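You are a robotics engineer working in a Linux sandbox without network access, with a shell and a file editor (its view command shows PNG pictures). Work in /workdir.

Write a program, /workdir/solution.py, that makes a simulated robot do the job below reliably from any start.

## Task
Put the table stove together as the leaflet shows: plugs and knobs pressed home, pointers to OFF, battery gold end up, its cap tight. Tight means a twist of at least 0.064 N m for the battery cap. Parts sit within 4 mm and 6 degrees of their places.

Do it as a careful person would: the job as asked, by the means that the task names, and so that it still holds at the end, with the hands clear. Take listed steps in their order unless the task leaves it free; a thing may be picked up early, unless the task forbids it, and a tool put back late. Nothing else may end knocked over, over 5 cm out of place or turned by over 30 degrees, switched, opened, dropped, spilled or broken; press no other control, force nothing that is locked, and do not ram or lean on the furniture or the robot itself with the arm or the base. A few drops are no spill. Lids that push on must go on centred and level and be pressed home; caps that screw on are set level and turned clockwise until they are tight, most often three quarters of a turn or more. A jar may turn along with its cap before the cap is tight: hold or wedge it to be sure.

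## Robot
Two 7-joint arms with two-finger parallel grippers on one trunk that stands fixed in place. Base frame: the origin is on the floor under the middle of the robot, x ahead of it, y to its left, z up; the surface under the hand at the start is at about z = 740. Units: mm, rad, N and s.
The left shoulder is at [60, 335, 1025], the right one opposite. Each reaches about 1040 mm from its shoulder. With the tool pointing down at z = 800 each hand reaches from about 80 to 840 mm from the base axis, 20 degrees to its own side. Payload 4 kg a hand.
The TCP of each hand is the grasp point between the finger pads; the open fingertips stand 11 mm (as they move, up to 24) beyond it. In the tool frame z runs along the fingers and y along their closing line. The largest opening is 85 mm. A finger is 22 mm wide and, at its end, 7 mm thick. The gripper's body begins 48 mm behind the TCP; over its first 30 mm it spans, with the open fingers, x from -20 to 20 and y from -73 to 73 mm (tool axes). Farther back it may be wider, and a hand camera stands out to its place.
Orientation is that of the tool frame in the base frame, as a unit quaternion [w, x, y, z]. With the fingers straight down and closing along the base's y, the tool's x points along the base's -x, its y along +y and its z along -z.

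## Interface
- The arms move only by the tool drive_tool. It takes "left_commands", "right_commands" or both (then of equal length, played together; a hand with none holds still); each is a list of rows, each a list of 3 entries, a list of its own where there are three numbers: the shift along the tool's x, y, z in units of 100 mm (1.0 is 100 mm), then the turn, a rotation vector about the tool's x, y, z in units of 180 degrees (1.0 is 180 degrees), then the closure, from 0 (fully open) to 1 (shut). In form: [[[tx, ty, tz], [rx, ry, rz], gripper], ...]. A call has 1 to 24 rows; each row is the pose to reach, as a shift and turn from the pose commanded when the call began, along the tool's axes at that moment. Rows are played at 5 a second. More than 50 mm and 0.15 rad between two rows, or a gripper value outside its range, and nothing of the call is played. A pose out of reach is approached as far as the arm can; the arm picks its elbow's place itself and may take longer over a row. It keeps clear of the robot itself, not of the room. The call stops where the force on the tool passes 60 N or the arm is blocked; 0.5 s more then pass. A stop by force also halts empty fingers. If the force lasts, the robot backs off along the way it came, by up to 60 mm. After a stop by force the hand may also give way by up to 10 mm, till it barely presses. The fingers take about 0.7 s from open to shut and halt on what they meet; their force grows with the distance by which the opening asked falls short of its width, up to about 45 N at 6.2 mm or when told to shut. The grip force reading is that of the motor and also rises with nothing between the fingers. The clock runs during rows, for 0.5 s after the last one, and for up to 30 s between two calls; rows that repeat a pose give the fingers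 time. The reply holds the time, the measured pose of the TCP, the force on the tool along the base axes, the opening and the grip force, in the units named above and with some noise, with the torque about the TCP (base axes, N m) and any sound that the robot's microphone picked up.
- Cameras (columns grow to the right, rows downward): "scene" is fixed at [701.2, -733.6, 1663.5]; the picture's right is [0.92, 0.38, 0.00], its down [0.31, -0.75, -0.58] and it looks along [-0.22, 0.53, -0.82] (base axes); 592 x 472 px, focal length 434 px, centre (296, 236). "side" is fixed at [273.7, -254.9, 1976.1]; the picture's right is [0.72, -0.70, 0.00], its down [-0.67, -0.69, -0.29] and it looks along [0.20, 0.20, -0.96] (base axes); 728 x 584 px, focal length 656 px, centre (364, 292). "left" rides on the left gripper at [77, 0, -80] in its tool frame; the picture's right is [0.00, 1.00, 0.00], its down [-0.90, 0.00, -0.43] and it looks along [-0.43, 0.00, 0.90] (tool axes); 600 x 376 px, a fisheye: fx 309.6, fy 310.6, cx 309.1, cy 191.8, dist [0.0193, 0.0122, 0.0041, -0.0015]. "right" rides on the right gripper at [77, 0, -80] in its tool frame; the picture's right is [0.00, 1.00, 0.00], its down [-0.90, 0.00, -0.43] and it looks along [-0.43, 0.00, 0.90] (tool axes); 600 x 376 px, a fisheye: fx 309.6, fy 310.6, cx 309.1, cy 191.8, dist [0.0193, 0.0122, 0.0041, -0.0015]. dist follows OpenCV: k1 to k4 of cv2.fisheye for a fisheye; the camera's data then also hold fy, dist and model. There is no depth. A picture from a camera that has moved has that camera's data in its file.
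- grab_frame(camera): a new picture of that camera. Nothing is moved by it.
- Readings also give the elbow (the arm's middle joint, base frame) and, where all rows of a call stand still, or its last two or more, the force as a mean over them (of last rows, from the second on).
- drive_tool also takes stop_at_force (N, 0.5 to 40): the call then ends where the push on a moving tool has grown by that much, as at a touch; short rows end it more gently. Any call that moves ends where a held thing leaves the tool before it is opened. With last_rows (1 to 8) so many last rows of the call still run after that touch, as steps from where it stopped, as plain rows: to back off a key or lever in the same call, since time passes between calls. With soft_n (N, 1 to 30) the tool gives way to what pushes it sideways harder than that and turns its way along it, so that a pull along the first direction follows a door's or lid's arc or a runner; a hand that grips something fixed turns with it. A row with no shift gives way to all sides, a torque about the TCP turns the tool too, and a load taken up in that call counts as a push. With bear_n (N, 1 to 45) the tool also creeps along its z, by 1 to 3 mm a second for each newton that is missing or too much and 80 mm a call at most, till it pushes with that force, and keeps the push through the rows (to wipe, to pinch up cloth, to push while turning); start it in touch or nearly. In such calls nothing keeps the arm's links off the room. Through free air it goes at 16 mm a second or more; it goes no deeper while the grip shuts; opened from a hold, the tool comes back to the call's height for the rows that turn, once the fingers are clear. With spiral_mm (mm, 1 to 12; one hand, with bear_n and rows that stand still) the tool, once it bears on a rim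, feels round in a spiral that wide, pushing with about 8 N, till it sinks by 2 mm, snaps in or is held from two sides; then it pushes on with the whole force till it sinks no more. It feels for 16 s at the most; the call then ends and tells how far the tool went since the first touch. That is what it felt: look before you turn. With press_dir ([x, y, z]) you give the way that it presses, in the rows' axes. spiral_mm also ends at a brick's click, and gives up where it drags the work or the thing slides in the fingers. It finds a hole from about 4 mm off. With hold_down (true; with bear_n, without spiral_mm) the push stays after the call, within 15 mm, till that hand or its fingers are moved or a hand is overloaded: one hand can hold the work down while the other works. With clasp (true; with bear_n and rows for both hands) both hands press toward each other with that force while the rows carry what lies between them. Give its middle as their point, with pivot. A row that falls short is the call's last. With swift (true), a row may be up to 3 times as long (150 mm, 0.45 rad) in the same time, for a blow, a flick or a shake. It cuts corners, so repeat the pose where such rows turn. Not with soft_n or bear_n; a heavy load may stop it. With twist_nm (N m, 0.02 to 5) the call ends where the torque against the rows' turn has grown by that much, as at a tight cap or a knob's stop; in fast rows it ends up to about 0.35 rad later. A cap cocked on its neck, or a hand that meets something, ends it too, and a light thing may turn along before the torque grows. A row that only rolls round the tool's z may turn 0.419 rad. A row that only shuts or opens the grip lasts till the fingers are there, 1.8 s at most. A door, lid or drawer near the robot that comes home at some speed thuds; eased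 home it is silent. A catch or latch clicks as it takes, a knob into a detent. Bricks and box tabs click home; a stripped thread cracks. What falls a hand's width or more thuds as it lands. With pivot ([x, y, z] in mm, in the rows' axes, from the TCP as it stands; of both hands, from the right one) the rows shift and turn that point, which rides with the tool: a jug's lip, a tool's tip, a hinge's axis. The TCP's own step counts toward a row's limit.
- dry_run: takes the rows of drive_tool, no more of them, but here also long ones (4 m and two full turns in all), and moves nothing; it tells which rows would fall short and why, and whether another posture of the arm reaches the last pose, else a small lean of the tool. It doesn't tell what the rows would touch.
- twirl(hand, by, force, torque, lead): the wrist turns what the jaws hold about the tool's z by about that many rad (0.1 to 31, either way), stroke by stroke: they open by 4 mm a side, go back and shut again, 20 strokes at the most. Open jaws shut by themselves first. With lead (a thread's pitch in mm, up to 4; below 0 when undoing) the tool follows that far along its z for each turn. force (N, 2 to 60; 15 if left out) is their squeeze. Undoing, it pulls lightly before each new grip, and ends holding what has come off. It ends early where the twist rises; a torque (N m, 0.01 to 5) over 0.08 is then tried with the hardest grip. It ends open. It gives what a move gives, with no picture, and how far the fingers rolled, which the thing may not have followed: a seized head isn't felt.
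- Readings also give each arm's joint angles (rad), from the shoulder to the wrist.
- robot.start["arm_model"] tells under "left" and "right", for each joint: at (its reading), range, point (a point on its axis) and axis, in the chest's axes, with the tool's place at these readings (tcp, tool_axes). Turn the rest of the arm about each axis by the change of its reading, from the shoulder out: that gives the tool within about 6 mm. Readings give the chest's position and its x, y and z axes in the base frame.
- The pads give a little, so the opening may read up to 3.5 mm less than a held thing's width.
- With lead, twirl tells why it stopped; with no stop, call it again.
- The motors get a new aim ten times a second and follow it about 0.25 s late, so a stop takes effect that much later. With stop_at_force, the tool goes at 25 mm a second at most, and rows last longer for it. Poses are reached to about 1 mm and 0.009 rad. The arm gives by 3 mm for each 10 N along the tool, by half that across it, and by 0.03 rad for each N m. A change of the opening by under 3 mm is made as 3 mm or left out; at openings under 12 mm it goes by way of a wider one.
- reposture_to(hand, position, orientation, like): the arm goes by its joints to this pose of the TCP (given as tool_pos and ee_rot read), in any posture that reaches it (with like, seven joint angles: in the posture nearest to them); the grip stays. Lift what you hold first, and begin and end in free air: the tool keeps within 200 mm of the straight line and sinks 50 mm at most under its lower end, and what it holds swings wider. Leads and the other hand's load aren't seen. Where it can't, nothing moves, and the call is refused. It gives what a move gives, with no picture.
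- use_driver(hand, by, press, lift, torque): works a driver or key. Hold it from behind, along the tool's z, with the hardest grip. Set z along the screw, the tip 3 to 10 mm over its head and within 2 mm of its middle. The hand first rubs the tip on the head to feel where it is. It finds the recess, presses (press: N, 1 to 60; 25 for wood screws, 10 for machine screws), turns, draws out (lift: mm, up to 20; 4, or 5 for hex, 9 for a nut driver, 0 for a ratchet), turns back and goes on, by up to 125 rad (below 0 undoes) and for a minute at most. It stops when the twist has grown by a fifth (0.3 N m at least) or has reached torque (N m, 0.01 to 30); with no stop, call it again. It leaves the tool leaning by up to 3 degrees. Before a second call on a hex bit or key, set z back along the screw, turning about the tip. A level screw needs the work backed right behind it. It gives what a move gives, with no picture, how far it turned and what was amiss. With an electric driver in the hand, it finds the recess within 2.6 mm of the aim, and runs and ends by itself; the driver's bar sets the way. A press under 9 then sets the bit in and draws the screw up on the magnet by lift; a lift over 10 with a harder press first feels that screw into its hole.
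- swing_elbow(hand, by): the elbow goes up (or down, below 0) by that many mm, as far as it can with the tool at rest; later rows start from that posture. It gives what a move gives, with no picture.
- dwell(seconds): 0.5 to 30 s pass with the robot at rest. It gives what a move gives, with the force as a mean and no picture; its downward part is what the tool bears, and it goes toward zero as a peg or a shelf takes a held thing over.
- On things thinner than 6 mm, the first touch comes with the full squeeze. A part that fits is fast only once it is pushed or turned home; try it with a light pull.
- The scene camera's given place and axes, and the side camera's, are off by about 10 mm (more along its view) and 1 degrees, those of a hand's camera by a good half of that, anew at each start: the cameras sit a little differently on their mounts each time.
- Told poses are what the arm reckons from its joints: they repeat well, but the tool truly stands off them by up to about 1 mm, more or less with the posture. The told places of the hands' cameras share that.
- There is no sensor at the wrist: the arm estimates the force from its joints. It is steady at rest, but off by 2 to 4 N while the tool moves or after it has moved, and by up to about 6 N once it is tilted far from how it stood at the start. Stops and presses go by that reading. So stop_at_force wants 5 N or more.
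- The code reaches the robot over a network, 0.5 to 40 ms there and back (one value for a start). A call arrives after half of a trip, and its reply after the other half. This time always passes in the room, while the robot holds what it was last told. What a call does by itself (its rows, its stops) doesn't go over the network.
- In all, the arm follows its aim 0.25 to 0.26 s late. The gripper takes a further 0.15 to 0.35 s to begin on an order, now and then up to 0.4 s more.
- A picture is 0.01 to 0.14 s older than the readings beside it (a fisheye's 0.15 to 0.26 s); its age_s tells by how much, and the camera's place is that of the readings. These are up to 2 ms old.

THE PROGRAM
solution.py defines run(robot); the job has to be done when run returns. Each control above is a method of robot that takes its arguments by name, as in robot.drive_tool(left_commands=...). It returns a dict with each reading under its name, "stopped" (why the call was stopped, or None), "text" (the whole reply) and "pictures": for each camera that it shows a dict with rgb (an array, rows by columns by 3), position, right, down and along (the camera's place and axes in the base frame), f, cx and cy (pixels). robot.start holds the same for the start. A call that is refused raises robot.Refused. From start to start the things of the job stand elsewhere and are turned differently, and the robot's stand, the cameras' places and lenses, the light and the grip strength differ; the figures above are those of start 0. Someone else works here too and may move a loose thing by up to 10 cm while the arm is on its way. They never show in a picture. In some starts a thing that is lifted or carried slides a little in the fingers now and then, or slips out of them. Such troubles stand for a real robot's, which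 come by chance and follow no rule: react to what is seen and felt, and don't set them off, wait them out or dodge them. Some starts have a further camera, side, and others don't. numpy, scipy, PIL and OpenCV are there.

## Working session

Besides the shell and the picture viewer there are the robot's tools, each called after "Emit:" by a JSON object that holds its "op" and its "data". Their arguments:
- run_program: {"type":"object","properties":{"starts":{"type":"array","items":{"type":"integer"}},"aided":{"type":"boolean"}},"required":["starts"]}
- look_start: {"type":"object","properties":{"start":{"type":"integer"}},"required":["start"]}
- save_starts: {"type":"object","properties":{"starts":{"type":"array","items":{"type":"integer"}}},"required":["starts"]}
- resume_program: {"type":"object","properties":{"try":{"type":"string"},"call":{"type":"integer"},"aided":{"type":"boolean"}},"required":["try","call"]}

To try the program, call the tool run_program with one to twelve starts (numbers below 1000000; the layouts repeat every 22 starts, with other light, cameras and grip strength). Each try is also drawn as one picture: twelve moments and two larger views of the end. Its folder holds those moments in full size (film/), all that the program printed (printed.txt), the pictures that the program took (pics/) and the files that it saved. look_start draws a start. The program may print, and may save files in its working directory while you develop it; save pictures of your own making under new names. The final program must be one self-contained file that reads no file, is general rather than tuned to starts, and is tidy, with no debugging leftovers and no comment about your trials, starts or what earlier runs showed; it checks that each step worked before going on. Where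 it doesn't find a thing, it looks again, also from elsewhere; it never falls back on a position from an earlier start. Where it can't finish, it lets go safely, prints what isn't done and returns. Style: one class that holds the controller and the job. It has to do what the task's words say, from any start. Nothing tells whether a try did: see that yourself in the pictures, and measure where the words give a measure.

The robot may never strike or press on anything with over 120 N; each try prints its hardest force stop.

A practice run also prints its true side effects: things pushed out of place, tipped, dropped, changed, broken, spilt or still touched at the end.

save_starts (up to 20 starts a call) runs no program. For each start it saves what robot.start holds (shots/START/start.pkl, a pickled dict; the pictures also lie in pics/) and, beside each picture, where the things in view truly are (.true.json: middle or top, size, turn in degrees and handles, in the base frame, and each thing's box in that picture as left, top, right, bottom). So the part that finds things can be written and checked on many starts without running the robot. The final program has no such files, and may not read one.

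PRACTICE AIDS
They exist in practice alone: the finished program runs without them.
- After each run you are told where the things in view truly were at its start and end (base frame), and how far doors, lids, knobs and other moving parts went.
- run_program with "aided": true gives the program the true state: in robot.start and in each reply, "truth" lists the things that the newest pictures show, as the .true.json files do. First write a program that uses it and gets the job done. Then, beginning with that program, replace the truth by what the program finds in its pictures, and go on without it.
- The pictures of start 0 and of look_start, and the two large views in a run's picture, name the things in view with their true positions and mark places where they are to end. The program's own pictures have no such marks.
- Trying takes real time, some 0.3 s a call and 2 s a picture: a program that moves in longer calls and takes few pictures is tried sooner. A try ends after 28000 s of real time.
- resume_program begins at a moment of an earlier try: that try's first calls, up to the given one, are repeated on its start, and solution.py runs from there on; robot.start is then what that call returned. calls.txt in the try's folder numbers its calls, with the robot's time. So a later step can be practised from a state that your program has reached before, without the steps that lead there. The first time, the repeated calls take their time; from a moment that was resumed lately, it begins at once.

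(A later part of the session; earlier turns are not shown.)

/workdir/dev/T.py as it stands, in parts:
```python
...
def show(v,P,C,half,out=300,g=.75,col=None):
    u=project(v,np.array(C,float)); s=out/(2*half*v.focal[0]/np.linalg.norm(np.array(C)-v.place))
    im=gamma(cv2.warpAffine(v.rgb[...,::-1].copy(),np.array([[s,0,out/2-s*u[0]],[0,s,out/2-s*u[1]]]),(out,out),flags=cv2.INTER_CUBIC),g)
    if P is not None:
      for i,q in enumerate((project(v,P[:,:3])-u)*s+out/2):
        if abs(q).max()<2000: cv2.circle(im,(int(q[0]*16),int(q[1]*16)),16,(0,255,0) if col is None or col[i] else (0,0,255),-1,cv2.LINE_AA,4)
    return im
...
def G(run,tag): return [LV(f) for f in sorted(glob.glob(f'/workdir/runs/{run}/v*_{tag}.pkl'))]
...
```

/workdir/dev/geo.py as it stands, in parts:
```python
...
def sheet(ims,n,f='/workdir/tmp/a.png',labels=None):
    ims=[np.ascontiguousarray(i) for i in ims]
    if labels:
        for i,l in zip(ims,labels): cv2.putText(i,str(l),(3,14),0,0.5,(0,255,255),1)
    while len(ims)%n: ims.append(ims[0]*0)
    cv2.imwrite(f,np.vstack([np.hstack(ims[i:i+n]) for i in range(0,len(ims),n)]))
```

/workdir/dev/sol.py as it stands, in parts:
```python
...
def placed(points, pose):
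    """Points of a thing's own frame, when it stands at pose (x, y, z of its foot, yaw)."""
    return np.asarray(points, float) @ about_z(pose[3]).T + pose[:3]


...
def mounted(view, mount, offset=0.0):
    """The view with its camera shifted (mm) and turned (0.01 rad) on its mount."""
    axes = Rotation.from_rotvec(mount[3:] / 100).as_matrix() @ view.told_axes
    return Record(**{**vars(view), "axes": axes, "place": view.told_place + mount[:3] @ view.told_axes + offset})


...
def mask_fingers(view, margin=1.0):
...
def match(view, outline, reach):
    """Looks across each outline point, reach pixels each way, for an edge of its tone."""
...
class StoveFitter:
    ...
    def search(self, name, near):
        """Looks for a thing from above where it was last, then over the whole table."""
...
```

```bash
cd /workdir; cat dev/tail.py dev/x_slip.py dev/mkslip.sh dev/mk.sh dev/T.py dev/F.py dev/V.py dev/M.py dev/sumres.py; ls runs | grep -E "^02[89]"; ls runs/029_start30 | head -20; cat runs/029_start30/printed.txt | tail
```

```text
# ---- development logging
import pickle as _pk, traceback as _tb, re as _re
np.set_printoptions(suppress=True, linewidth=200, precision=2)
_L = Record(f=None, n=0, me=None, tag='', depth=0, calls=0)
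def _say(*a):
    print('%6.1f' % _L.me.reading['time_s'] if _L.me else '', *a, file=_L.f, flush=True)
def _extra(r):
    return ' | '.join(x for x in r['text'].split('\n') if x and not x.startswith(('time_s','left_','right_','chest','truth','left joints','right joints','stopped')))[:400]
class _R:
    def __init__(s, r): s.r = r; s.start = r.start; s.Refused = r.Refused
    def grab_frame(s, **k):
        r = s.r.grab_frame(**k); me = _L.me; _L.n += 1; _L.calls += 1; h = k['camera']
        d = dict(r['pictures'][h]); d['truth'] = r.get('truth'); d['read'] = {a: b for a, b in me.reading.items() if a not in ('pictures', 'text', 'truth')}
        d['state'] = dict(levers=me.levers, mounts=me.mounts, stove=me.stove, things=me.things, slots=me.slots, tones=me.table_tones, held=me.held, maps=__import__('zlib').compress(_pk.dumps((None if me.ground is None else me.ground.astype(np.int16), me.table))), call=_L.calls)
        _pk.dump(d, open('v%03d_%s_%s.pkl' % (_L.n, h, _L.tag), 'wb')); _say('  pic', _L.n, h, _L.tag)
        return r
    def __getattr__(s, n):
        def f(**k):
            _L.calls += 1; r = getattr(s.r, n)(**k); h = _L.me.hand; o = {a: b for a, b in k.items() if 'commands' not in a}
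            print('%6.1f' % r['time_s'], '    .', h[0], n if n != 'drive_tool' else len(k[h + '_commands']), o or '', r[h + '_tool_pos'], 'F', r[h + '_force'], 'w', r[h + '_gripper_width'], 'q7', r[h + '_joint angles'][6], ('STOP ' + r['stopped'].split('; the commanded')[0]) if r['stopped'] else '', _extra(r), file=_L.f, flush=True)
            return r
        return f
def _brief(x):
    if isinstance(x, Record): return '<view>' if hasattr(x, 'colour') else '{' + ' '.join('%s' % _brief(v) for v in vars(x).values()) + '}'
    if isinstance(x, (tuple, list)): return '(' + ' '.join(_brief(v) for v in x) + ')'
    if isinstance(x, (float, np.floating)): return '%.2f' % x
    return '' if x is None else str(x)
def _wrapm(name):
    g = getattr(StoveFitter, name)
    def f(self, *a, **k):
        old = _L.tag; what = getattr(a[0], 'name', a[0] if isinstance(a[0], str) else '') if a else ''
        _L.tag = name + '-' + what.replace(' ', ''); _say('>', name, what)
        try:
            r = g(self, *a, **k)
            if r is not None: _say('<', name, what, _brief(r))
            return r
        except Exception as e:
            if not getattr(e, 'told', 0): _say('!!', name, what, repr(e)[:300]); e.told = 1
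            raise
        finally: _L.tag = old
    setattr(StoveFitter, name, f)
for _n in 'survey search approach take aim seat press tighten centre is_seen mount recover rescue look_closely hand_over set_down stand_up find_stove_again held_offset'.split():
    if hasattr(StoveFitter, _n): _wrapm(_n)
_fit, _find = fit, find_things
def fit(view, shape, pose, *a, **k):
    r = _fit(view, shape, pose, *a, **k)
    if not _L.depth and _L.f: _say('  fit', _L.tag, r[0], 'd', r[0] - pose, 'score %.2f' % r[1])
    return r
_locate = locate
def locate(view, shape, pose, *a, **k):
    _L.depth += 1; r = _locate(view, shape, pose, *a, **k); _L.depth -= 1
    if not _L.depth and _L.f: _say('  fit', _L.tag, r[0], 'd', r[0] - pose, 'score %.2f' % r[1])
    return r
def find_things(*a, **k):
    _L.depth += 1; r = _find(*a, **k); _L.depth -= 1
    _say('  found', len(r), 'of', len(a[2]), [(t.name, t.pose.round(1).tolist(), round(float(t.score), 2)) for t in r]); return r
def _wrapf(name):
    g = globals()[name]
    def f(*a, **k):
        _L.depth += 1
        try: r = g(*a, **k)
        finally: _L.depth -= 1
        _say('  =', name, _brief(r[:5] if isinstance(r, list) else r).replace('\n', '')); return r
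    globals()[name] = f
for _n in 'likely_places make_out plan_rescue'.split(): _wrapf(_n)
def run(robot):
    _L.f = open('log.txt', 'w'); me = _L.me = StoveFitter(_R(robot))
    try: me.assemble()
    except Exception: _say(_tb.format_exc()); print(_tb.format_exc()[-500:])
    _say('mounts', me.mounts)


# ---- injected drops (development only)
_drive = StoveFitter.drive; _S = Record(rng=None, last=None, left=None, seen=[])
def _slip_drive(self, rows, **o):
    if _S.rng is None: _S.rng = np.random.default_rng(int(abs(self.robot.start['left_tool_pos'][0]) * 10) + SEED)
    if self.held is not None and _L.tag.startswith(('take', 'aim')):
        if self.held is not _S.last:
            n = sum(t.mounted for t in self.things); _S.last = self.held
            _S.left = int(_S.rng.integers(3, 17)) if n not in _S.seen and _S.rng.random() < CHANCE.get(self.held.part.name, CHANCE['']) else None
            _S.seen.append(n)
        if _S.left is not None:
            if _S.left < len(rows):
                c = max(1 - (self.held.grip.width + 10) / 85, 0); k = _S.left; _S.left = None; rows = (list(rows) + [rows[-1]] * 4)[:k + 4]
                self.reading = self.robot.drive_tool(**{f"{self.hand}_commands": [[(a / 100).tolist(), (b / np.pi).tolist(), c if i >= k else 1.] for i, (a, b) in enumerate(rows)]})
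                self.take_stock(); self.jaws_to(0); _say('DROP', self.held.part.name); raise RuntimeError('dropped ' + self.held.part.name)
            _S.left -= len(rows)
    _drive(self, rows, **o)
StoveFitter.drive = _slip_drive
#!/bin/bash
# mkslip.sh SEED "{'':.25,...}" : whole job with injected drops
cd /workdir; dev/mk.sh; echo "SEED,CHANCE=$1,$2" >> solution.py; cat dev/x_slip.py >> solution.py; python -c "import solution"
#!/bin/bash
# mk.sh [final]
cd /workdir; if [ "$1" = final ]; then cat src/[a-z]_*.py > solution.py; else cat src/[a-z]_*.py dev/tail.py > solution.py; fi; python -c "import solution" && wc -l solution.py
import sys,glob,pickle,json,os,time
src=''.join(open(f).read() for f in sorted(glob.glob('/workdir/src/[a-z]_*.py')))
open('/workdir/dev/sol.py','w').write(src)
from sol import *
import sol
from geo import sheet,gamma
def lv(f,h=None):
    c=pickle.load(open(f,'rb')); h=h or ('right' if 'right' in f.split('/')[-1] else 'left'); r=c['read']; q=r[h+'_ee_rot']
    v=make_view(c,h,np.array(r[h+'_tool_pos']),Rotation.from_quat([*q[1:],q[0]]).as_matrix(),r[h+'_gripper_width'],c.get('state',{}).get('levers',{}).get(h,np.array([0,-34.97,-105.3])))
    v.rgb=c['rgb']; v.truth=c.get('truth'); v.name=f.split('/')[-1][:-4]; return v
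def survey(s): return [lv(f) for f in sorted(glob.glob(f'/workdir/runs/016_start{s}/s_*.pkl'))]
def show(v,P,C,half,out=300,g=.75,col=None):
    u=project(v,np.array(C,float)); s=out/(2*half*v.focal[0]/np.linalg.norm(np.array(C)-v.place))
    im=gamma(cv2.warpAffine(v.rgb[...,::-1].copy(),np.array([[s,0,out/2-s*u[0]],[0,s,out/2-s*u[1]]]),(out,out),flags=cv2.INTER_CUBIC),g)
    if P is not None:
      for i,q in enumerate((project(v,P[:,:3])-u)*s+out/2):
        if abs(q).max()<2000: cv2.circle(im,(int(q[0]*16),int(q[1]*16)),16,(0,255,0) if col is None or col[i] else (0,0,255),-1,cv2.LINE_AA,4)
    return im
S6=(5,6,10,17,25,38)
np.set_printoptions(suppress=True,linewidth=200,precision=2)
def LV(f):
    v=lv(f,'right' if '_right_' in f.split('/')[-1] else 'left'); v.state=pickle.load(open(f,'rb'))['state']; v.f=f
    if 'maps' in v.state: v.state['ground'],v.state['table']=pickle.loads(__import__('zlib').decompress(v.state['maps']))
    for k in 'ground','table':
        if v.state.get(k) is not None and v.state[k].shape[1]==760: v.state[k]=np.pad(v.state[k],((0,0),(45,45)),'edge')
    return mask_fingers(mounted(v,v.state['mounts'][v.hand]))
def G(run,tag): return [LV(f) for f in sorted(glob.glob(f'/workdir/runs/{run}/v*_{tag}.pkl'))]
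def nearest(v,name,mounted=None,ahead=45):
    p=v.tcp+v.tool[:,0]*ahead
    return min([t for t in v.state['things'] if t.name==name and mounted in(None,t.mounted)],key=lambda t:np.linalg.norm(t.pose[:2]-p[:2]))
def fitshow(v,shape,pose,half,z=0,free=(0,1),out=270,reaches=(9,5,3,2)):
    p,sc=fit(v,shape,pose,free,reaches); o=moved(outline_in(v,shape,p),p); m=match(v,o,2)
    im=show(v,o[m.visible],p[:3]+[0,0,z],half,out,col=((m.weight>.5)&(abs(m.offset)<1))[m.visible]); cv2.putText(im,'%s %.2f'%((p-pose)[list(free)].round(1),sc),(3,14),0,.5,(0,255,255),1); return im
def recal(run):
    V=G(run,'survey-'); st=G(run,'aim-throat')[0].state['stove']; return calibrate([mask_fingers(v,12) for v in V],st)
def fitter(v):
    me=StoveFitter.__new__(StoveFitter); s=v.state
    me.mounts,me.stove,me.things,me.table_tones,me.levers=s['mounts'],s['stove'],s['things'],s['tones'],s['levers']; me.hand=v.hand; me.held=None; me.ground=s.get('ground'); return me
from T import *
import re
def group(run,pic):
    fs=[]
    for n in range(pic-2,pic+1):
        fs+=glob.glob(f'/workdir/runs/{run}/v%03d_*look_closely*.pkl'%n)
    V=[LV(f) for f in fs]; me=fitter(V[-1]); me.ground=me.ground.astype(float); me.table=V[-1].state['table']
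    name=next(n for n in BODIES if n.replace(' ','')==fs[-1].split('-')[-1][:-4])
    return me,name,me.for_fallen(V,name)
def logged(run):
    out=[];pic=0
    for l in open(f'/workdir/runs/{run}/log.txt'):
        if ' pic ' in l: pic=int(l.split()[2])
        m=re.search(r'= make_out \{(.*?) \[(.*?)\] \[(\[.*\])\].* (\S+)\}',l)
        if m:
            a=np.array([float(x) for x in re.findall(r'-?\d+\.\d*',m[3])]).reshape(3,3)[:,2]; out.append((pic,m[1],np.r_[np.array(m[2].split(),float)+a*BODIES[m[1]].middle,a]))
    return out
def draw(v,name,g,out=150,pts=True):
    sh=BODIES[name]; ax=g[None,None,3:]; P=np.vstack([silhouette(v,g[None,None,:3]-sh.middle*ax,ax,*c[:3])[0][0] for c in sh.cylinders+sh.marks])
    return show(v,P if pts else None,g[:3],max(34,KINDS[name].radius*1.3),out)
if __name__=='__main__':
    ims=[];lab=[]
    for a in sys.argv[2:]:
        s,p=map(int,a.split(':')); run=f'{sys.argv[1]}_start{s}'; me,name,V=group(run,p); g=next(x[2] for x in logged(run) if x[0]==p)
        for i in range(3): ims.append(draw(V[min(i,len(V)-1)],name,g,pts=i!=2)); lab.append(f'{a} {name}' if i==0 else '')
    sheet(ims,9,labels=lab)
# V.py run start:pic ... larger close views
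from F import *
ims=[];lab=[]
for a in sys.argv[2:]:
    s,p=map(int,a.split(':')); run=f'{sys.argv[1]}_start{s}'; me,name,V=group(run,p); g=next(x[2] for x in logged(run) if x[0]==p)
    for i in range(3): ims.append(draw(V[min(i,len(V)-1)],name,g,out=230,pts=i==0)); lab.append(a if i==0 else '')
sheet(ims,6,labels=lab)
# M.py run start:firstpic[:x:y:half] -> colour mosaics of the tour before that picture
from F import *
def tourviews(run,pic):
    fs=[f for f in sorted(glob.glob(f'/workdir/runs/{run}/v*.pkl')) if int(f.split('/')[-1][1:4])<pic and re.search('recover|search|survey',f)]
    return [LV(f) for f in fs[-12:]]
def colour(V,x0,x1,y0,y1,z=745,res=1.):
    P=np.stack(np.meshgrid(np.arange(x1,x0,-res),np.arange(y1,y0,-res),[z],indexing='ij'),-1)[:,:,0]; best=np.zeros(P.shape[:2]); out=np.zeros(P.shape[:2]+(3,),np.uint8)
    me=fitter(V[-1]); on=(np.abs(((P-me.stove[:3])@about_z(me.stove[3]))[...,:2])<STOVE_HALF).all(-1); P[on,2]=805
    for v in V:
        u=project(v,P); r=P-v.place; w=np.where(on,sample(v.free,u)>.99,sample(me.without_stove(v).free,u)>.99)*r[...,2]**2/(r**2).sum(-1)**1.5; m=w>best; out[m]=sample(v.rgb[...,::-1].copy(),u)[m]; best=np.maximum(best,w)
    return gamma(out,.8)
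if __name__=='__main__':
    ims=[]
    for a in sys.argv[2:]:
        s,p,*c=map(int,a.split(':')); x,y,h=c or (560,0,400); V=tourviews(f'{sys.argv[1]}_start{s}',p)
        ims.append(cv2.resize(colour(V,x-h,x+h,y-h,y+h,res=h/230),(460,460)))
    sheet(ims,3,labels=sys.argv[2:])
import sys,re,math
# sumres.py run [-a]: rescue story after the last drop (or all)
for d in [a for a in sys.argv[1:] if a[0]!='-']:
    rows=[]; row=None; pic=0
    for l in open(d+'/log.txt'):
        l=re.sub(' +',' ',l.strip()); t=l.split(' ',1)[-1]
        if t.startswith('pic '): pic=t.split()[1]
        if t.startswith('> mount'): name=t[8:]; rows+=[row]*bool(row); row=None
        if row is None and t.startswith('> recover'): row=name.upper()+' @'+l.split()[0].split('.')[0]
        if row is None: continue
        if t.startswith('= likely'): row+=' T%s'%pic
        m=re.match(r'= make_out \{.*? \[(.*?)\] \[(.*)\] (\S+)\}',t)
        if m:
            f=[round(float(x)) for x in m[1].split()]; a=[float(x) for x in re.findall(r'-?\d+\.\d*',m[2])]
            if float(m[3])>.5 or '-a' not in sys.argv: row+=' | p%s(%d,%d,%d)t%d s%s'%(pic,*f,math.degrees(math.acos(a[8])),m[3].lstrip('0'))
            else: row+='.'
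        m=re.match(r'= plan_rescue \{(\S+) (\S+) \[.*?\] \[(.*?)\] \[.*?\] \{\((\S+).*(True|False)',t)
        if m: row+=' %s c%s p%s%s'%(m[2][0].upper(),m[1][:-1],m[4],' H' if m[5]=='True' else '')
        if 'out of reach' in t and t[0]=='.': row+=' REACH'
        if 'thud' in t: row+=' <thud>'
        if t.startswith('!!'): row+=' !!@'+l.split()[0]+t.split('Error(')[-1][:55]
    rows+=[row]*bool(row); print(d[-7:],'\n   '.join(rows if '-a' in sys.argv else rows[-1:]))
028_start22
028_start23
028_start24
028_start25
028_start26
028_start27
028_start28
028_start29
028_start30
028_start31
028_start32
028_start33
029_start22
029_start23
029_start27
029_start30
029_start33
calls.txt
film
film.png
log.txt
printed.txt
solution.py
v001_left_survey-.pkl
v002_left_survey-.pkl
v003_left_survey-.pkl
v004_left_survey-.pkl
v005_left_survey-.pkl
v006_left_survey-.pkl
v007_right_survey-.pkl
v008_right_survey-.pkl
v009_right_survey-.pkl
v010_right_survey-.pkl
v011_right_survey-.pkl
v012_right_survey-.pkl
v013_left_approach-throat.pkl
v014_left_approach-throat.pkl
Mishap: the left hand was stopped: stopped in row 9 (left hand): the held thing left the tool; the commanded pose is now the measured one.
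Mishap: the right hand was stopped: stopped in row 8 (right hand): the held thing left the tool; the commanded pose is now the measured one.
Stopped, since no big head was found. Not done: big head, small head, big cap, small cap, simmer cap, pan rest, pan rest, chrome ring, chrome ring, knob, knob, battery, battery cap.
```

```bash
cd /workdir; sed -i 's|\\\[(.\*)\\\] (\\S+)\\}|\\[(\\[.*\\])\\].* (\\S+)\\}|' dev/sumres.py; grep -n "make_out" dev/sumres.py; python dev/sumres.py runs/029_start30 runs/029_start27 runs/029_start22; grep -n "found" runs/029_start30/log.txt | cut -c1-900; cat dev/sub.py
```

```text
12:        m=re.match(r'= make_out \{.*? \[(.*?)\] \[(\[.*\])\].* (\S+)\}',t)
start30 BIG HEAD @301 T53 | p56(793,255,763)t180 s1.06 L c2.1 p-2.88 H | p59(546,-374,740)t0 s1.11 <thud> !!@488.0'the right hand was stopped: stopped in row 8 (right ha T73 | p76(526,-248,740)t21 s.27 | p79(708,-41,775)t90 s.11 | p82(758,-237,775)t90 s.24 | p85(573,-14,840)t180 s.18 | p88(674,0,765)t64 s.15 | p91(563,-42,817)t0 s.20 T103 | p106(526,-248,735)t18 s.40 | p108(932,755,775)t90 s.02 | p111(681,-60,775)t90 s.11 | p114(667,186,809)t90 s.17 | p117(706,87,819)t60 s.21 | p120(918,-277,775)t90 s.15 T132 | p135(523,-259,772)t158 s.33 | p138(898,-284,775)t90 s.21 | p141(374,154,795)t90 s.13 | p144(845,779,775)t90 s.08 | p147(771,-283,775)t90 s.22 | p150(542,356,775)t79 s.15 !!@1035.3'no big head was found')
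start27 SPARK PLUG @340 T54 | p57(506,-119,806)t90 s.81 R c20.0 p1.57 H | p60(506,-119,806)t90 s.81 R c20.2 p1.83 H | p63(506,-119,806)t90 s.85 R c21.2 p1.57 H | p66(506,-118,806)t90 s.74 R c21.5 p1.57 H | p69(506,-118,806)t90 s.79
start22 CHROME RING @1025 T150 | p153(307,137,747)t180 s.96 L c2.2 p-3.14 H | p156(306,137,747)t180 s.93 R c2.2 p-3.14 H | p159(307,137,747)t180 s.95 L c2.9 p-3.14 H | p162(547,-373,740)t0 s1.11 !!@1297.9'the right hand was stopped: stopped in row 4 (right ha T176 | p180(345,49,763)t90 s.47 | p183(458,-26,832)t113 s.46 | p186(515,-115,824)t63 s.44 | p189(523,186,857)t0 s.37 T201 | p204(346,49,763)t90 s.51 | p208(457,-68,826)t90 s.45 | p211(530,195,868)t156 s.41 | p214(516,-115,829)t67 s.44 | p217(600,211,831)t90 s.48 T229 | p232(509,264,830)t116 s.44 | p236(856,754,763)t90 s.23 | p239(545,261,831)t113 s.40 | p242(346,46,763)t90 s.54 !!@1821.7'no chrome ring was found')
30:  53.0   found 18 of 18 [('block', [370.7, 104.8, 740.0, 0.1], 0.97), ('drip tray', [375.2, 544.5, 740.0, 0.0], 0.9), ('big cap', [705.5, 429.2, 740.0, 0.0], 0.97), ('pan rest', [560.7, 483.2, 740.0, 0.0], 0.82), ('battery', [299.4, 135.6, 740.0, 0.0], 0.97), ('battery cap', [735.4, 126.5, 740.0, 0.0], 0.93), ('simmer cap', [773.6, 188.4, 740.0, 0.0], 0.92), ('knob', [335.2, 290.9, 740.0, 2.1], 0.89), ('chrome ring', [366.3, 217.8, 740.0, 0.0], 0.87), ('big head', [751.3, 279.3, 740.0, 0.0], 0.85), ('drip tray', [400.1, -351.4, 740.0, 0.0], 0.76), ('pan rest', [834.4, -272.6, 740.0, 1.4], 0.72), ('small head', [540.4, -222.1, 740.0, 0.0], 0.81), ('small cap', [768.9, -110.3, 740.0, 0.0], 0.81), ('chrome ring', [352.8, -79.0, 740.0, 0.0], 0.79), ('throat', [834.2, 416.4, 740.0, 0.0], 0.76), ('knob', [647.5, -251.8, 740.0, 0.6], 0.73), ('throat', [814.8, 64.3, 740.0, 0.0], 0.68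)]
213: 225.6   found 1 of 1 [('drip tray', [398.9, 611.7, 740.0, 0.0], 0.9)]
504: 700.3   found 8 of 8 [('block', [370.2, 105.0, 740.0, 0.1], 0.97), ('big cap', [705.2, 429.4, 740.0, 0.0], 0.96), ('battery', [299.1, 135.7, 740.0, 0.0], 0.97), ('simmer cap', [773.7, 188.4, 740.0, 0.0], 0.94), ('chrome ring', [366.4, 217.7, 740.0, 0.0], 0.91), ('pan rest', [834.4, -272.9, 740.0, 1.4], 0.73), ('chrome ring', [353.4, -78.6, 740.0, 0.0], 0.81), ('knob', [647.4, -251.7, 740.0, 0.6], 0.72)]
578: 883.0   found 6 of 6 [('block', [370.1, 105.4, 740.0, 0.1], 0.98), ('big cap', [705.5, 429.6, 740.0, 0.0], 0.93), ('simmer cap', [773.2, 188.7, 740.0, 0.0], 0.94), ('chrome ring', [353.2, -78.8, 740.0, 0.0], 0.9), ('pan rest', [833.4, -273.3, 740.0, 1.4], 0.67), ('knob', [647.2, -251.5, 740.0, 0.5], 0.73)]
635:1035.3 !! search big head LookupError('no big head was found')
def sub(f,*pairs):
    f=f if f.startswith('/') else '/workdir/src/'+f
    s=open(f).read()
    for a,b in pairs:
        assert a in s,(f,a); s=s.replace(a,b)
    open(f,'w').write(s)
def span(f,a,b,new):
    f='/workdir/src/'+f; s=open(f).read(); i=s.index(a); j=s.index(b,i) if b else len(s); open(f,'w').write(s[:i]+new+s[j:])
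```

```bash
cd /workdir/dev; python M.py 029 22:177 22:177:480:-200:200 22:177:500:-450:200; grep -n -B12 -A8 "^1297.9" ../runs/029_start22/log.txt | cut -c1-220 | head -50; awk '$1>1090 && $1<1200' ../runs/029_start22/log.txt | grep -A12 "> hand_over" | cut -c1-260 | head -40
```

```text
948-1287.6     . r 5  [547.6, -372.5, 834.6] F [-0.6, 0.7, -0.1] w 60.0 q7 0.335  
949-1290.9     . r 14 {'stop_at_force': 8} [547.5, -372.6, 774.0] F [0.0, 0.9, 0.0] w 60.4 q7 0.367  
950-1291.8     . r 2  [547.8, -372.6, 774.3] F [-0.1, 0.8, 0.0] w 60.4 q7 0.367  
951-1291.8   pic 164 right approach-chromering
952-1291.8   fit approach-chromering [ 547.87 -372.63  740.      0.  ] d [ 0.18 -0.07  0.    0.  ] score 0.79
953-1291.8 < approach chrome ring ({chrome ring [ 547.69 -372.56  740.      0.  ] False  1.00} {right (0 0.00) [ 0.    0.   21.21] 0.00 1.05 0.08 46})
954-1291.8 > take chrome ring
955-1293.2     . r 4 {'stop_at_force': 8} [547.8, -372.2, 761.0] F [0.5, 0.1, 1.8] w 60.0 q7 0.372  
956-1295.2     . r 2  [548.0, -372.1, 761.9] F [-0.5, 0.6, 3.9] w 44.4 q7 0.374  
957-1296.7     . r 5  [547.5, -372.8, 785.1] F [-0.5, 1.8, 0.0] w 44.4 q7 0.358  
958-1296.7 > seat chrome ring
959-1296.7 > aim chrome ring
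960:1297.9     . r 20  [548.1, -373.3, 903.2] F [1.0, 2.2, -0.9] w 31.2 q7 0.302 STOP stopped in row 4 (right hand): the held thing left the tool 
961:1297.9 !! aim chrome ring RuntimeError('the right hand was stopped: stopped in row 4 (right hand): the held thing left the tool; the commanded pose is now the measured one')
962:1297.9 > recover chrome ring
963-1299.4     . r 2  [548.3, -373.3, 903.3] F [0.6, 2.0, -0.8] w 41.2 q7 0.302  
964-1300.4     . r 2  [548.0, -373.4, 908.0] F [0.1, 0.9, -1.6] w 41.2 q7 0.298  
965-1304.1     . r 16  [379.7, -480.1, 1040.2] F [1.9, 1.8, -0.8] w 84.8 q7 2.271  
966-1304.1   pic 165 right recover-chromering
967-1307.2     . r 11  [680.4, -479.6, 1030.1] F [-0.8, 1.5, 0.8] w 84.8 q7 1.862  
968-1307.2   pic 166 right recover-chromering
969-1310.2     . r 12  [700.3, -129.7, 1020.1] F [-0.8, -0.2, -1.5] w 84.8 q7 0.452  
970-1310.2   pic 167 right recover-chromering
```

View /workdir/tmp/a.png

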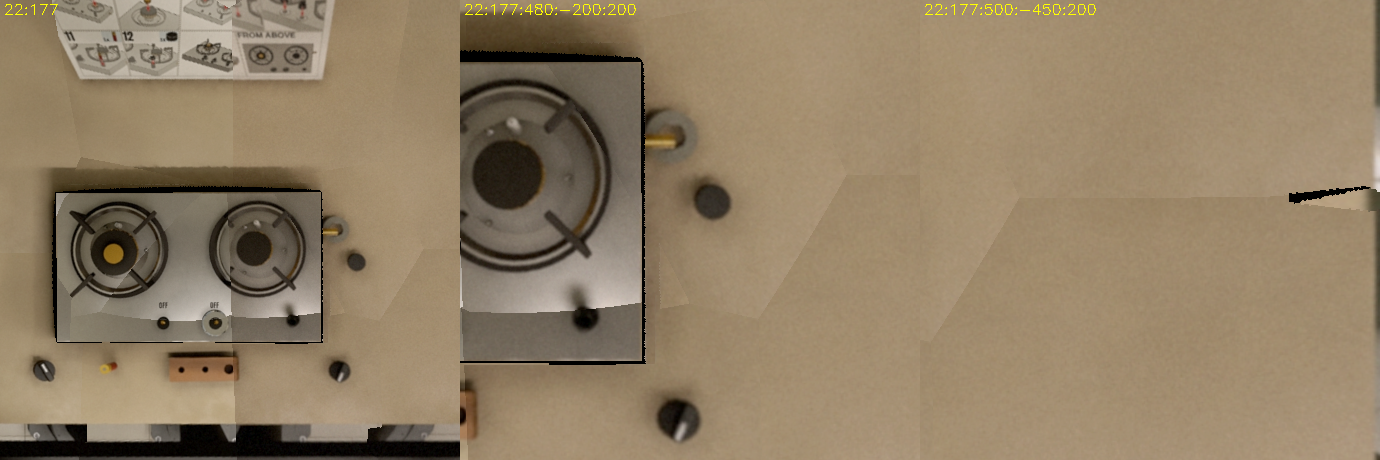

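```bash
cd /workdir; awk '$1>1025 && $1<1298' runs/029_start22/log.txt | grep -A14 "> stand_up" | cut -c1-230 | head -48
```

```text
1117.0 > stand_up chrome ring
1117.0   = plan_rescue {2.20 left [306.83 136.62 759.91] [-1.45  0.    0.  ] [-0. -0.  1.] {(-3.14 0) 44 [ 0.    0.   -8.51] 3} {(-0.00 0) 44 [ 0.    0.   48.01]} True 56}
1132.3     . r 24  [331.0, -580.2, 1069.5] F [-0.2, 1.0, -0.9] w 85.2 q7 2.429  
1136.5     . l 18  [306.5, 137.1, 832.3] F [-0.4, -0.9, -0.3] w 56.0 q7 0.761  
1139.2     . l 11 {'stop_at_force': 8} [307.2, 137.2, 785.0] F [0.5, -1.4, -0.1] w 56.0 q7 0.749  
1140.8     . l 8 {'stop_at_force': 8} [307.1, 136.5, 774.1] F [-1.6, -0.6, 3.6] w 56.0 q7 0.735 STOP stopped in row 6 (left hand): the force on the tool changed by as much as was asked 
1142.4     . l 5  [307.0, 136.9, 831.7] F [-0.3, -0.1, -1.6] w 56.0 q7 0.74  
1142.4 < stand_up chrome ring [306.83 136.62 743.5 ]
1142.4 > look_closely chrome ring
1147.0     . l 20  [409.2, 107.1, 824.8] F [-0.2, 0.2, 0.4] w 84.8 q7 2.114  
1147.0   pic 154 left look_closely-chromering
1150.4     . l 14  [293.4, 129.1, 825.4] F [0.5, -1.3, -0.8] w 84.8 q7 2.054  
1150.4   pic 155 left look_closely-chromering
1153.8     . l 14  [331.8, 240.5, 825.5] F [-0.6, -0.8, -0.7] w 84.8 q7 2.417  
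1153.8   pic 156 left look_closely-chromering
--
1153.8 > stand_up chrome ring
1153.8   = plan_rescue {2.28 right [306.45 136.83 759.91] [1.73 0.   0.  ] [0. 0. 1.] {(-3.14 0) 44 [ 0.    0.   -8.51] 3} {(-0.00 0) 44 [ 0.    0.   48.01]} True 56}
1167.6     . l 17  [330.3, 580.4, 1070.0] F [-1.6, -1.2, -0.6] w 84.8 q7 2.346  
1173.0     . r 24  [305.5, 137.5, 832.8] F [1.4, 1.3, 1.4] w 56.0 q7 0.52  
1173.7     . r 1  [305.5, 137.5, 833.0] F [1.4, 1.4, 1.3] w 56.0 q7 0.52  
1176.4     . r 11 {'stop_at_force': 8} [305.5, 136.8, 785.3] F [1.1, 1.7, -0.4] w 56.0 q7 0.508  
1178.3     . r 8 {'stop_at_force': 8} [304.8, 136.9, 767.9] F [-0.7, 1.3, -0.7] w 56.0 q7 0.496 STOP stopped in row 7 (right hand): the force on the tool changed by as much as was asked 
1180.0     . r 6  [306.0, 136.4, 832.2] F [-0.3, 3.1, -2.5] w 56.0 q7 0.518  
1180.0 < stand_up chrome ring [306.45 136.83 743.5 ]
1180.0 > look_closely chrome ring
1183.2     . r 13  [229.2, 62.7, 825.6] F [-2.0, 1.1, 1.6] w 85.2 q7 0.389  
1183.2   pic 157 right look_closely-chromering
1186.6     . r 14  [306.1, 152.5, 824.6] F [0.8, 2.2, 1.1] w 85.2 q7 0.459  
1186.6   pic 158 right look_closely-chromering
1190.0     . r 14  [383.3, 63.4, 825.1] F [1.2, 2.2, 0.8] w 85.2 q7 0.733  
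--
1190.0 > stand_up chrome ring
1190.0   = plan_rescue {2.96 left [306.97 136.57 759.91] [-0.8  0.   0. ] [-0. -0.  1.] {(-3.14 0) 44 [ 0.    0.   -8.51] 3} {(-0.00 0) 44 [ 0.    0.   48.01]} True 56}
1205.2     . r 24  [331.0, -580.3, 1069.1] F [0.4, 0.6, 0.9] w 85.2 q7 2.367  
1209.4     . l 18  [306.9, 136.5, 832.3] F [1.3, -0.8, -0.6] w 56.0 q7 0.026  
1212.2     . l 11 {'stop_at_force': 8} [307.3, 136.3, 784.5] F [-0.8, -2.6, -0.9] w 56.0 q7 -0.009  
1214.3     . l 8 {'stop_at_force': 8} [306.5, 136.2, 760.0] F [-1.4, -1.0, 1.3] w 56.0 q7 -0.023  
1216.2     . l 2  [307.2, 136.0, 761.8] F [-2.0, -0.2, 6.6] w 44.8 q7 -0.023  
1217.8     . l 5  [307.9, 136.4, 785.4] F [-1.0, -1.6, -2.3] w 44.8 q7 -0.01  
1220.3     . l 10  [307.3, 136.3, 912.0] F [-0.6, -1.3, -2.3] w 44.8 q7 0.08  
1220.3 > hand_over chrome ring
1225.6     . l 24  [540.4, -0.0, 989.9] F [-2.1, 1.6, -0.9] w 44.8 q7 1.075  
1227.0     . l 4  [540.3, 0.1, 990.0] F [-1.8, 1.4, -0.7] w 44.8 q7 1.075  
1232.3     . r 24  [540.5, -103.7, 989.9] F [0.9, 1.4, 0.8] w 60.0 q7 2.471  
1233.8     . r 5  [540.7, -94.1, 989.0] F [0.2, 0.1, -0.7] w 60.0 q7 2.555  
1237.3     . r 15 {'stop_at_force': 10} [540.2, -24.1, 989.6] F [0.7, 0.4, 1.0] w 60.0 q7 2.608  
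```

```bash
cd /workdir; cat > dev/q2.py <<'E'
import glob,re,collections,numpy as np
st=collections.defaultdict(list); tot=collections.Counter()
for f in glob.glob('/workdir/runs/02[2-9]*/log.txt'):
    tag='';prev=np.zeros(3)
    for l in open(f):
        m=re.match(r'\s*[\d.]+ > (\S+)',l)
        if m and m[1] not in('held_offset',): tag=m[1]
        m=re.search(r'\[([-\d., ]+)\] F \[([-\d., ]+)\]',l)
        if not m: continue
        F=np.array(eval(m[2]))
        k=re.search(r"stop_at_force': (\d+)",l)
        if k:
            tot[tag,k[1]]+=1
            if 'changed by as much' in l: st[tag,k[1]].append((np.linalg.norm(F-prev),f.split('/')[-2],l.split()[0],m[1]))
        prev=F
for k in tot:
    a=np.array([x[0] for x in st[k]]); print(k,tot[k],len(a),np.percentile(a,[0,5,25,50,90]).round(1) if len(a) else '')
for k in tot:
    if k[1] in('8','10'):
        for x in sorted(st[k])[:8]: print(k,'%.1f'%x[0],*x[1:])
E
python dev/q2.py
```

```text
('approach', '8') 752 0 
('take', '8') 759 1 [2.3 2.3 2.3 2.3 2.3]
('aim', '6') 605 605 [0.1 0.7 1.3 1.8 3. ]
('press', '6') 204 130 [0.1 0.4 0.7 1.2 2.6]
('stand_up', '8') 235 34 [0.7 0.9 1.5 2.2 4.1]
('set_down', '5') 39 32 [0.6 0.7 1.3 1.7 2.5]
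('search', '8') 16 0 
('hand_over', '10') 53 0 
('hand_over', '5') 33 33 [0.5 0.8 1.3 1.9 3.2]
('look_closely', '8') 3 0 
('tighten', '8') 27 0 
('tighten', '6') 27 27 [1.1 1.3 1.6 2.  3.5]
('recover', '5') 1 1 [1.2 1.2 1.2 1.2 1.2]
('stand_up', '5') 10 10 [0.7 0.7 1.  1.3 2.6]
('centre', '8') 4 0 
('take', '8') 2.3 026_start18 1570.2 317.5, 230.0, 781.0
('stand_up', '8') 0.7 023_start1 1002.0 372.7, 208.1, 771.5
('stand_up', '8') 0.8 023_start0 1190.8 343.9, 203.3, 819.1
('stand_up', '8') 1.0 023_start0 414.1 316.6, 72.4, 814.2
('stand_up', '8') 1.1 023_start0 300.5 315.8, 72.9, 814.1
('stand_up', '8') 1.2 029_start27 931.1 517.7, -123.3, 831.2
('stand_up', '8') 1.2 029_start27 756.4 510.9, -123.5, 831.5
('stand_up', '8') 1.4 029_start27 993.0 544.4, -134.0, 830.3
('stand_up', '8') 1.4 029_start27 797.0 514.3, -125.4, 830.5
```

```bash
cd /workdir/dev; cat > q.py <<'E'
from T import *
ims=[]
for s in (22,23,27,30,33):
    st=G(f'029_start{s}','approach-throat')[0].state
    V=[mask_fingers(mounted(v,st['mounts'][v.hand])) for v in G(f'029_start{s}','survey-')]
    P=placed(np.vstack([np.linspace([60+dx,-230,-27+dz],[60+dx,-255,-27+dz],6) for dx,dz in((5,0),(-5,0))]),st['stove'])
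    for i in 6,7: ims.append(show(V[i],P,P.mean(0),45,230))
sheet(ims,6)
E
python q.py
```

```text
(no output)
```

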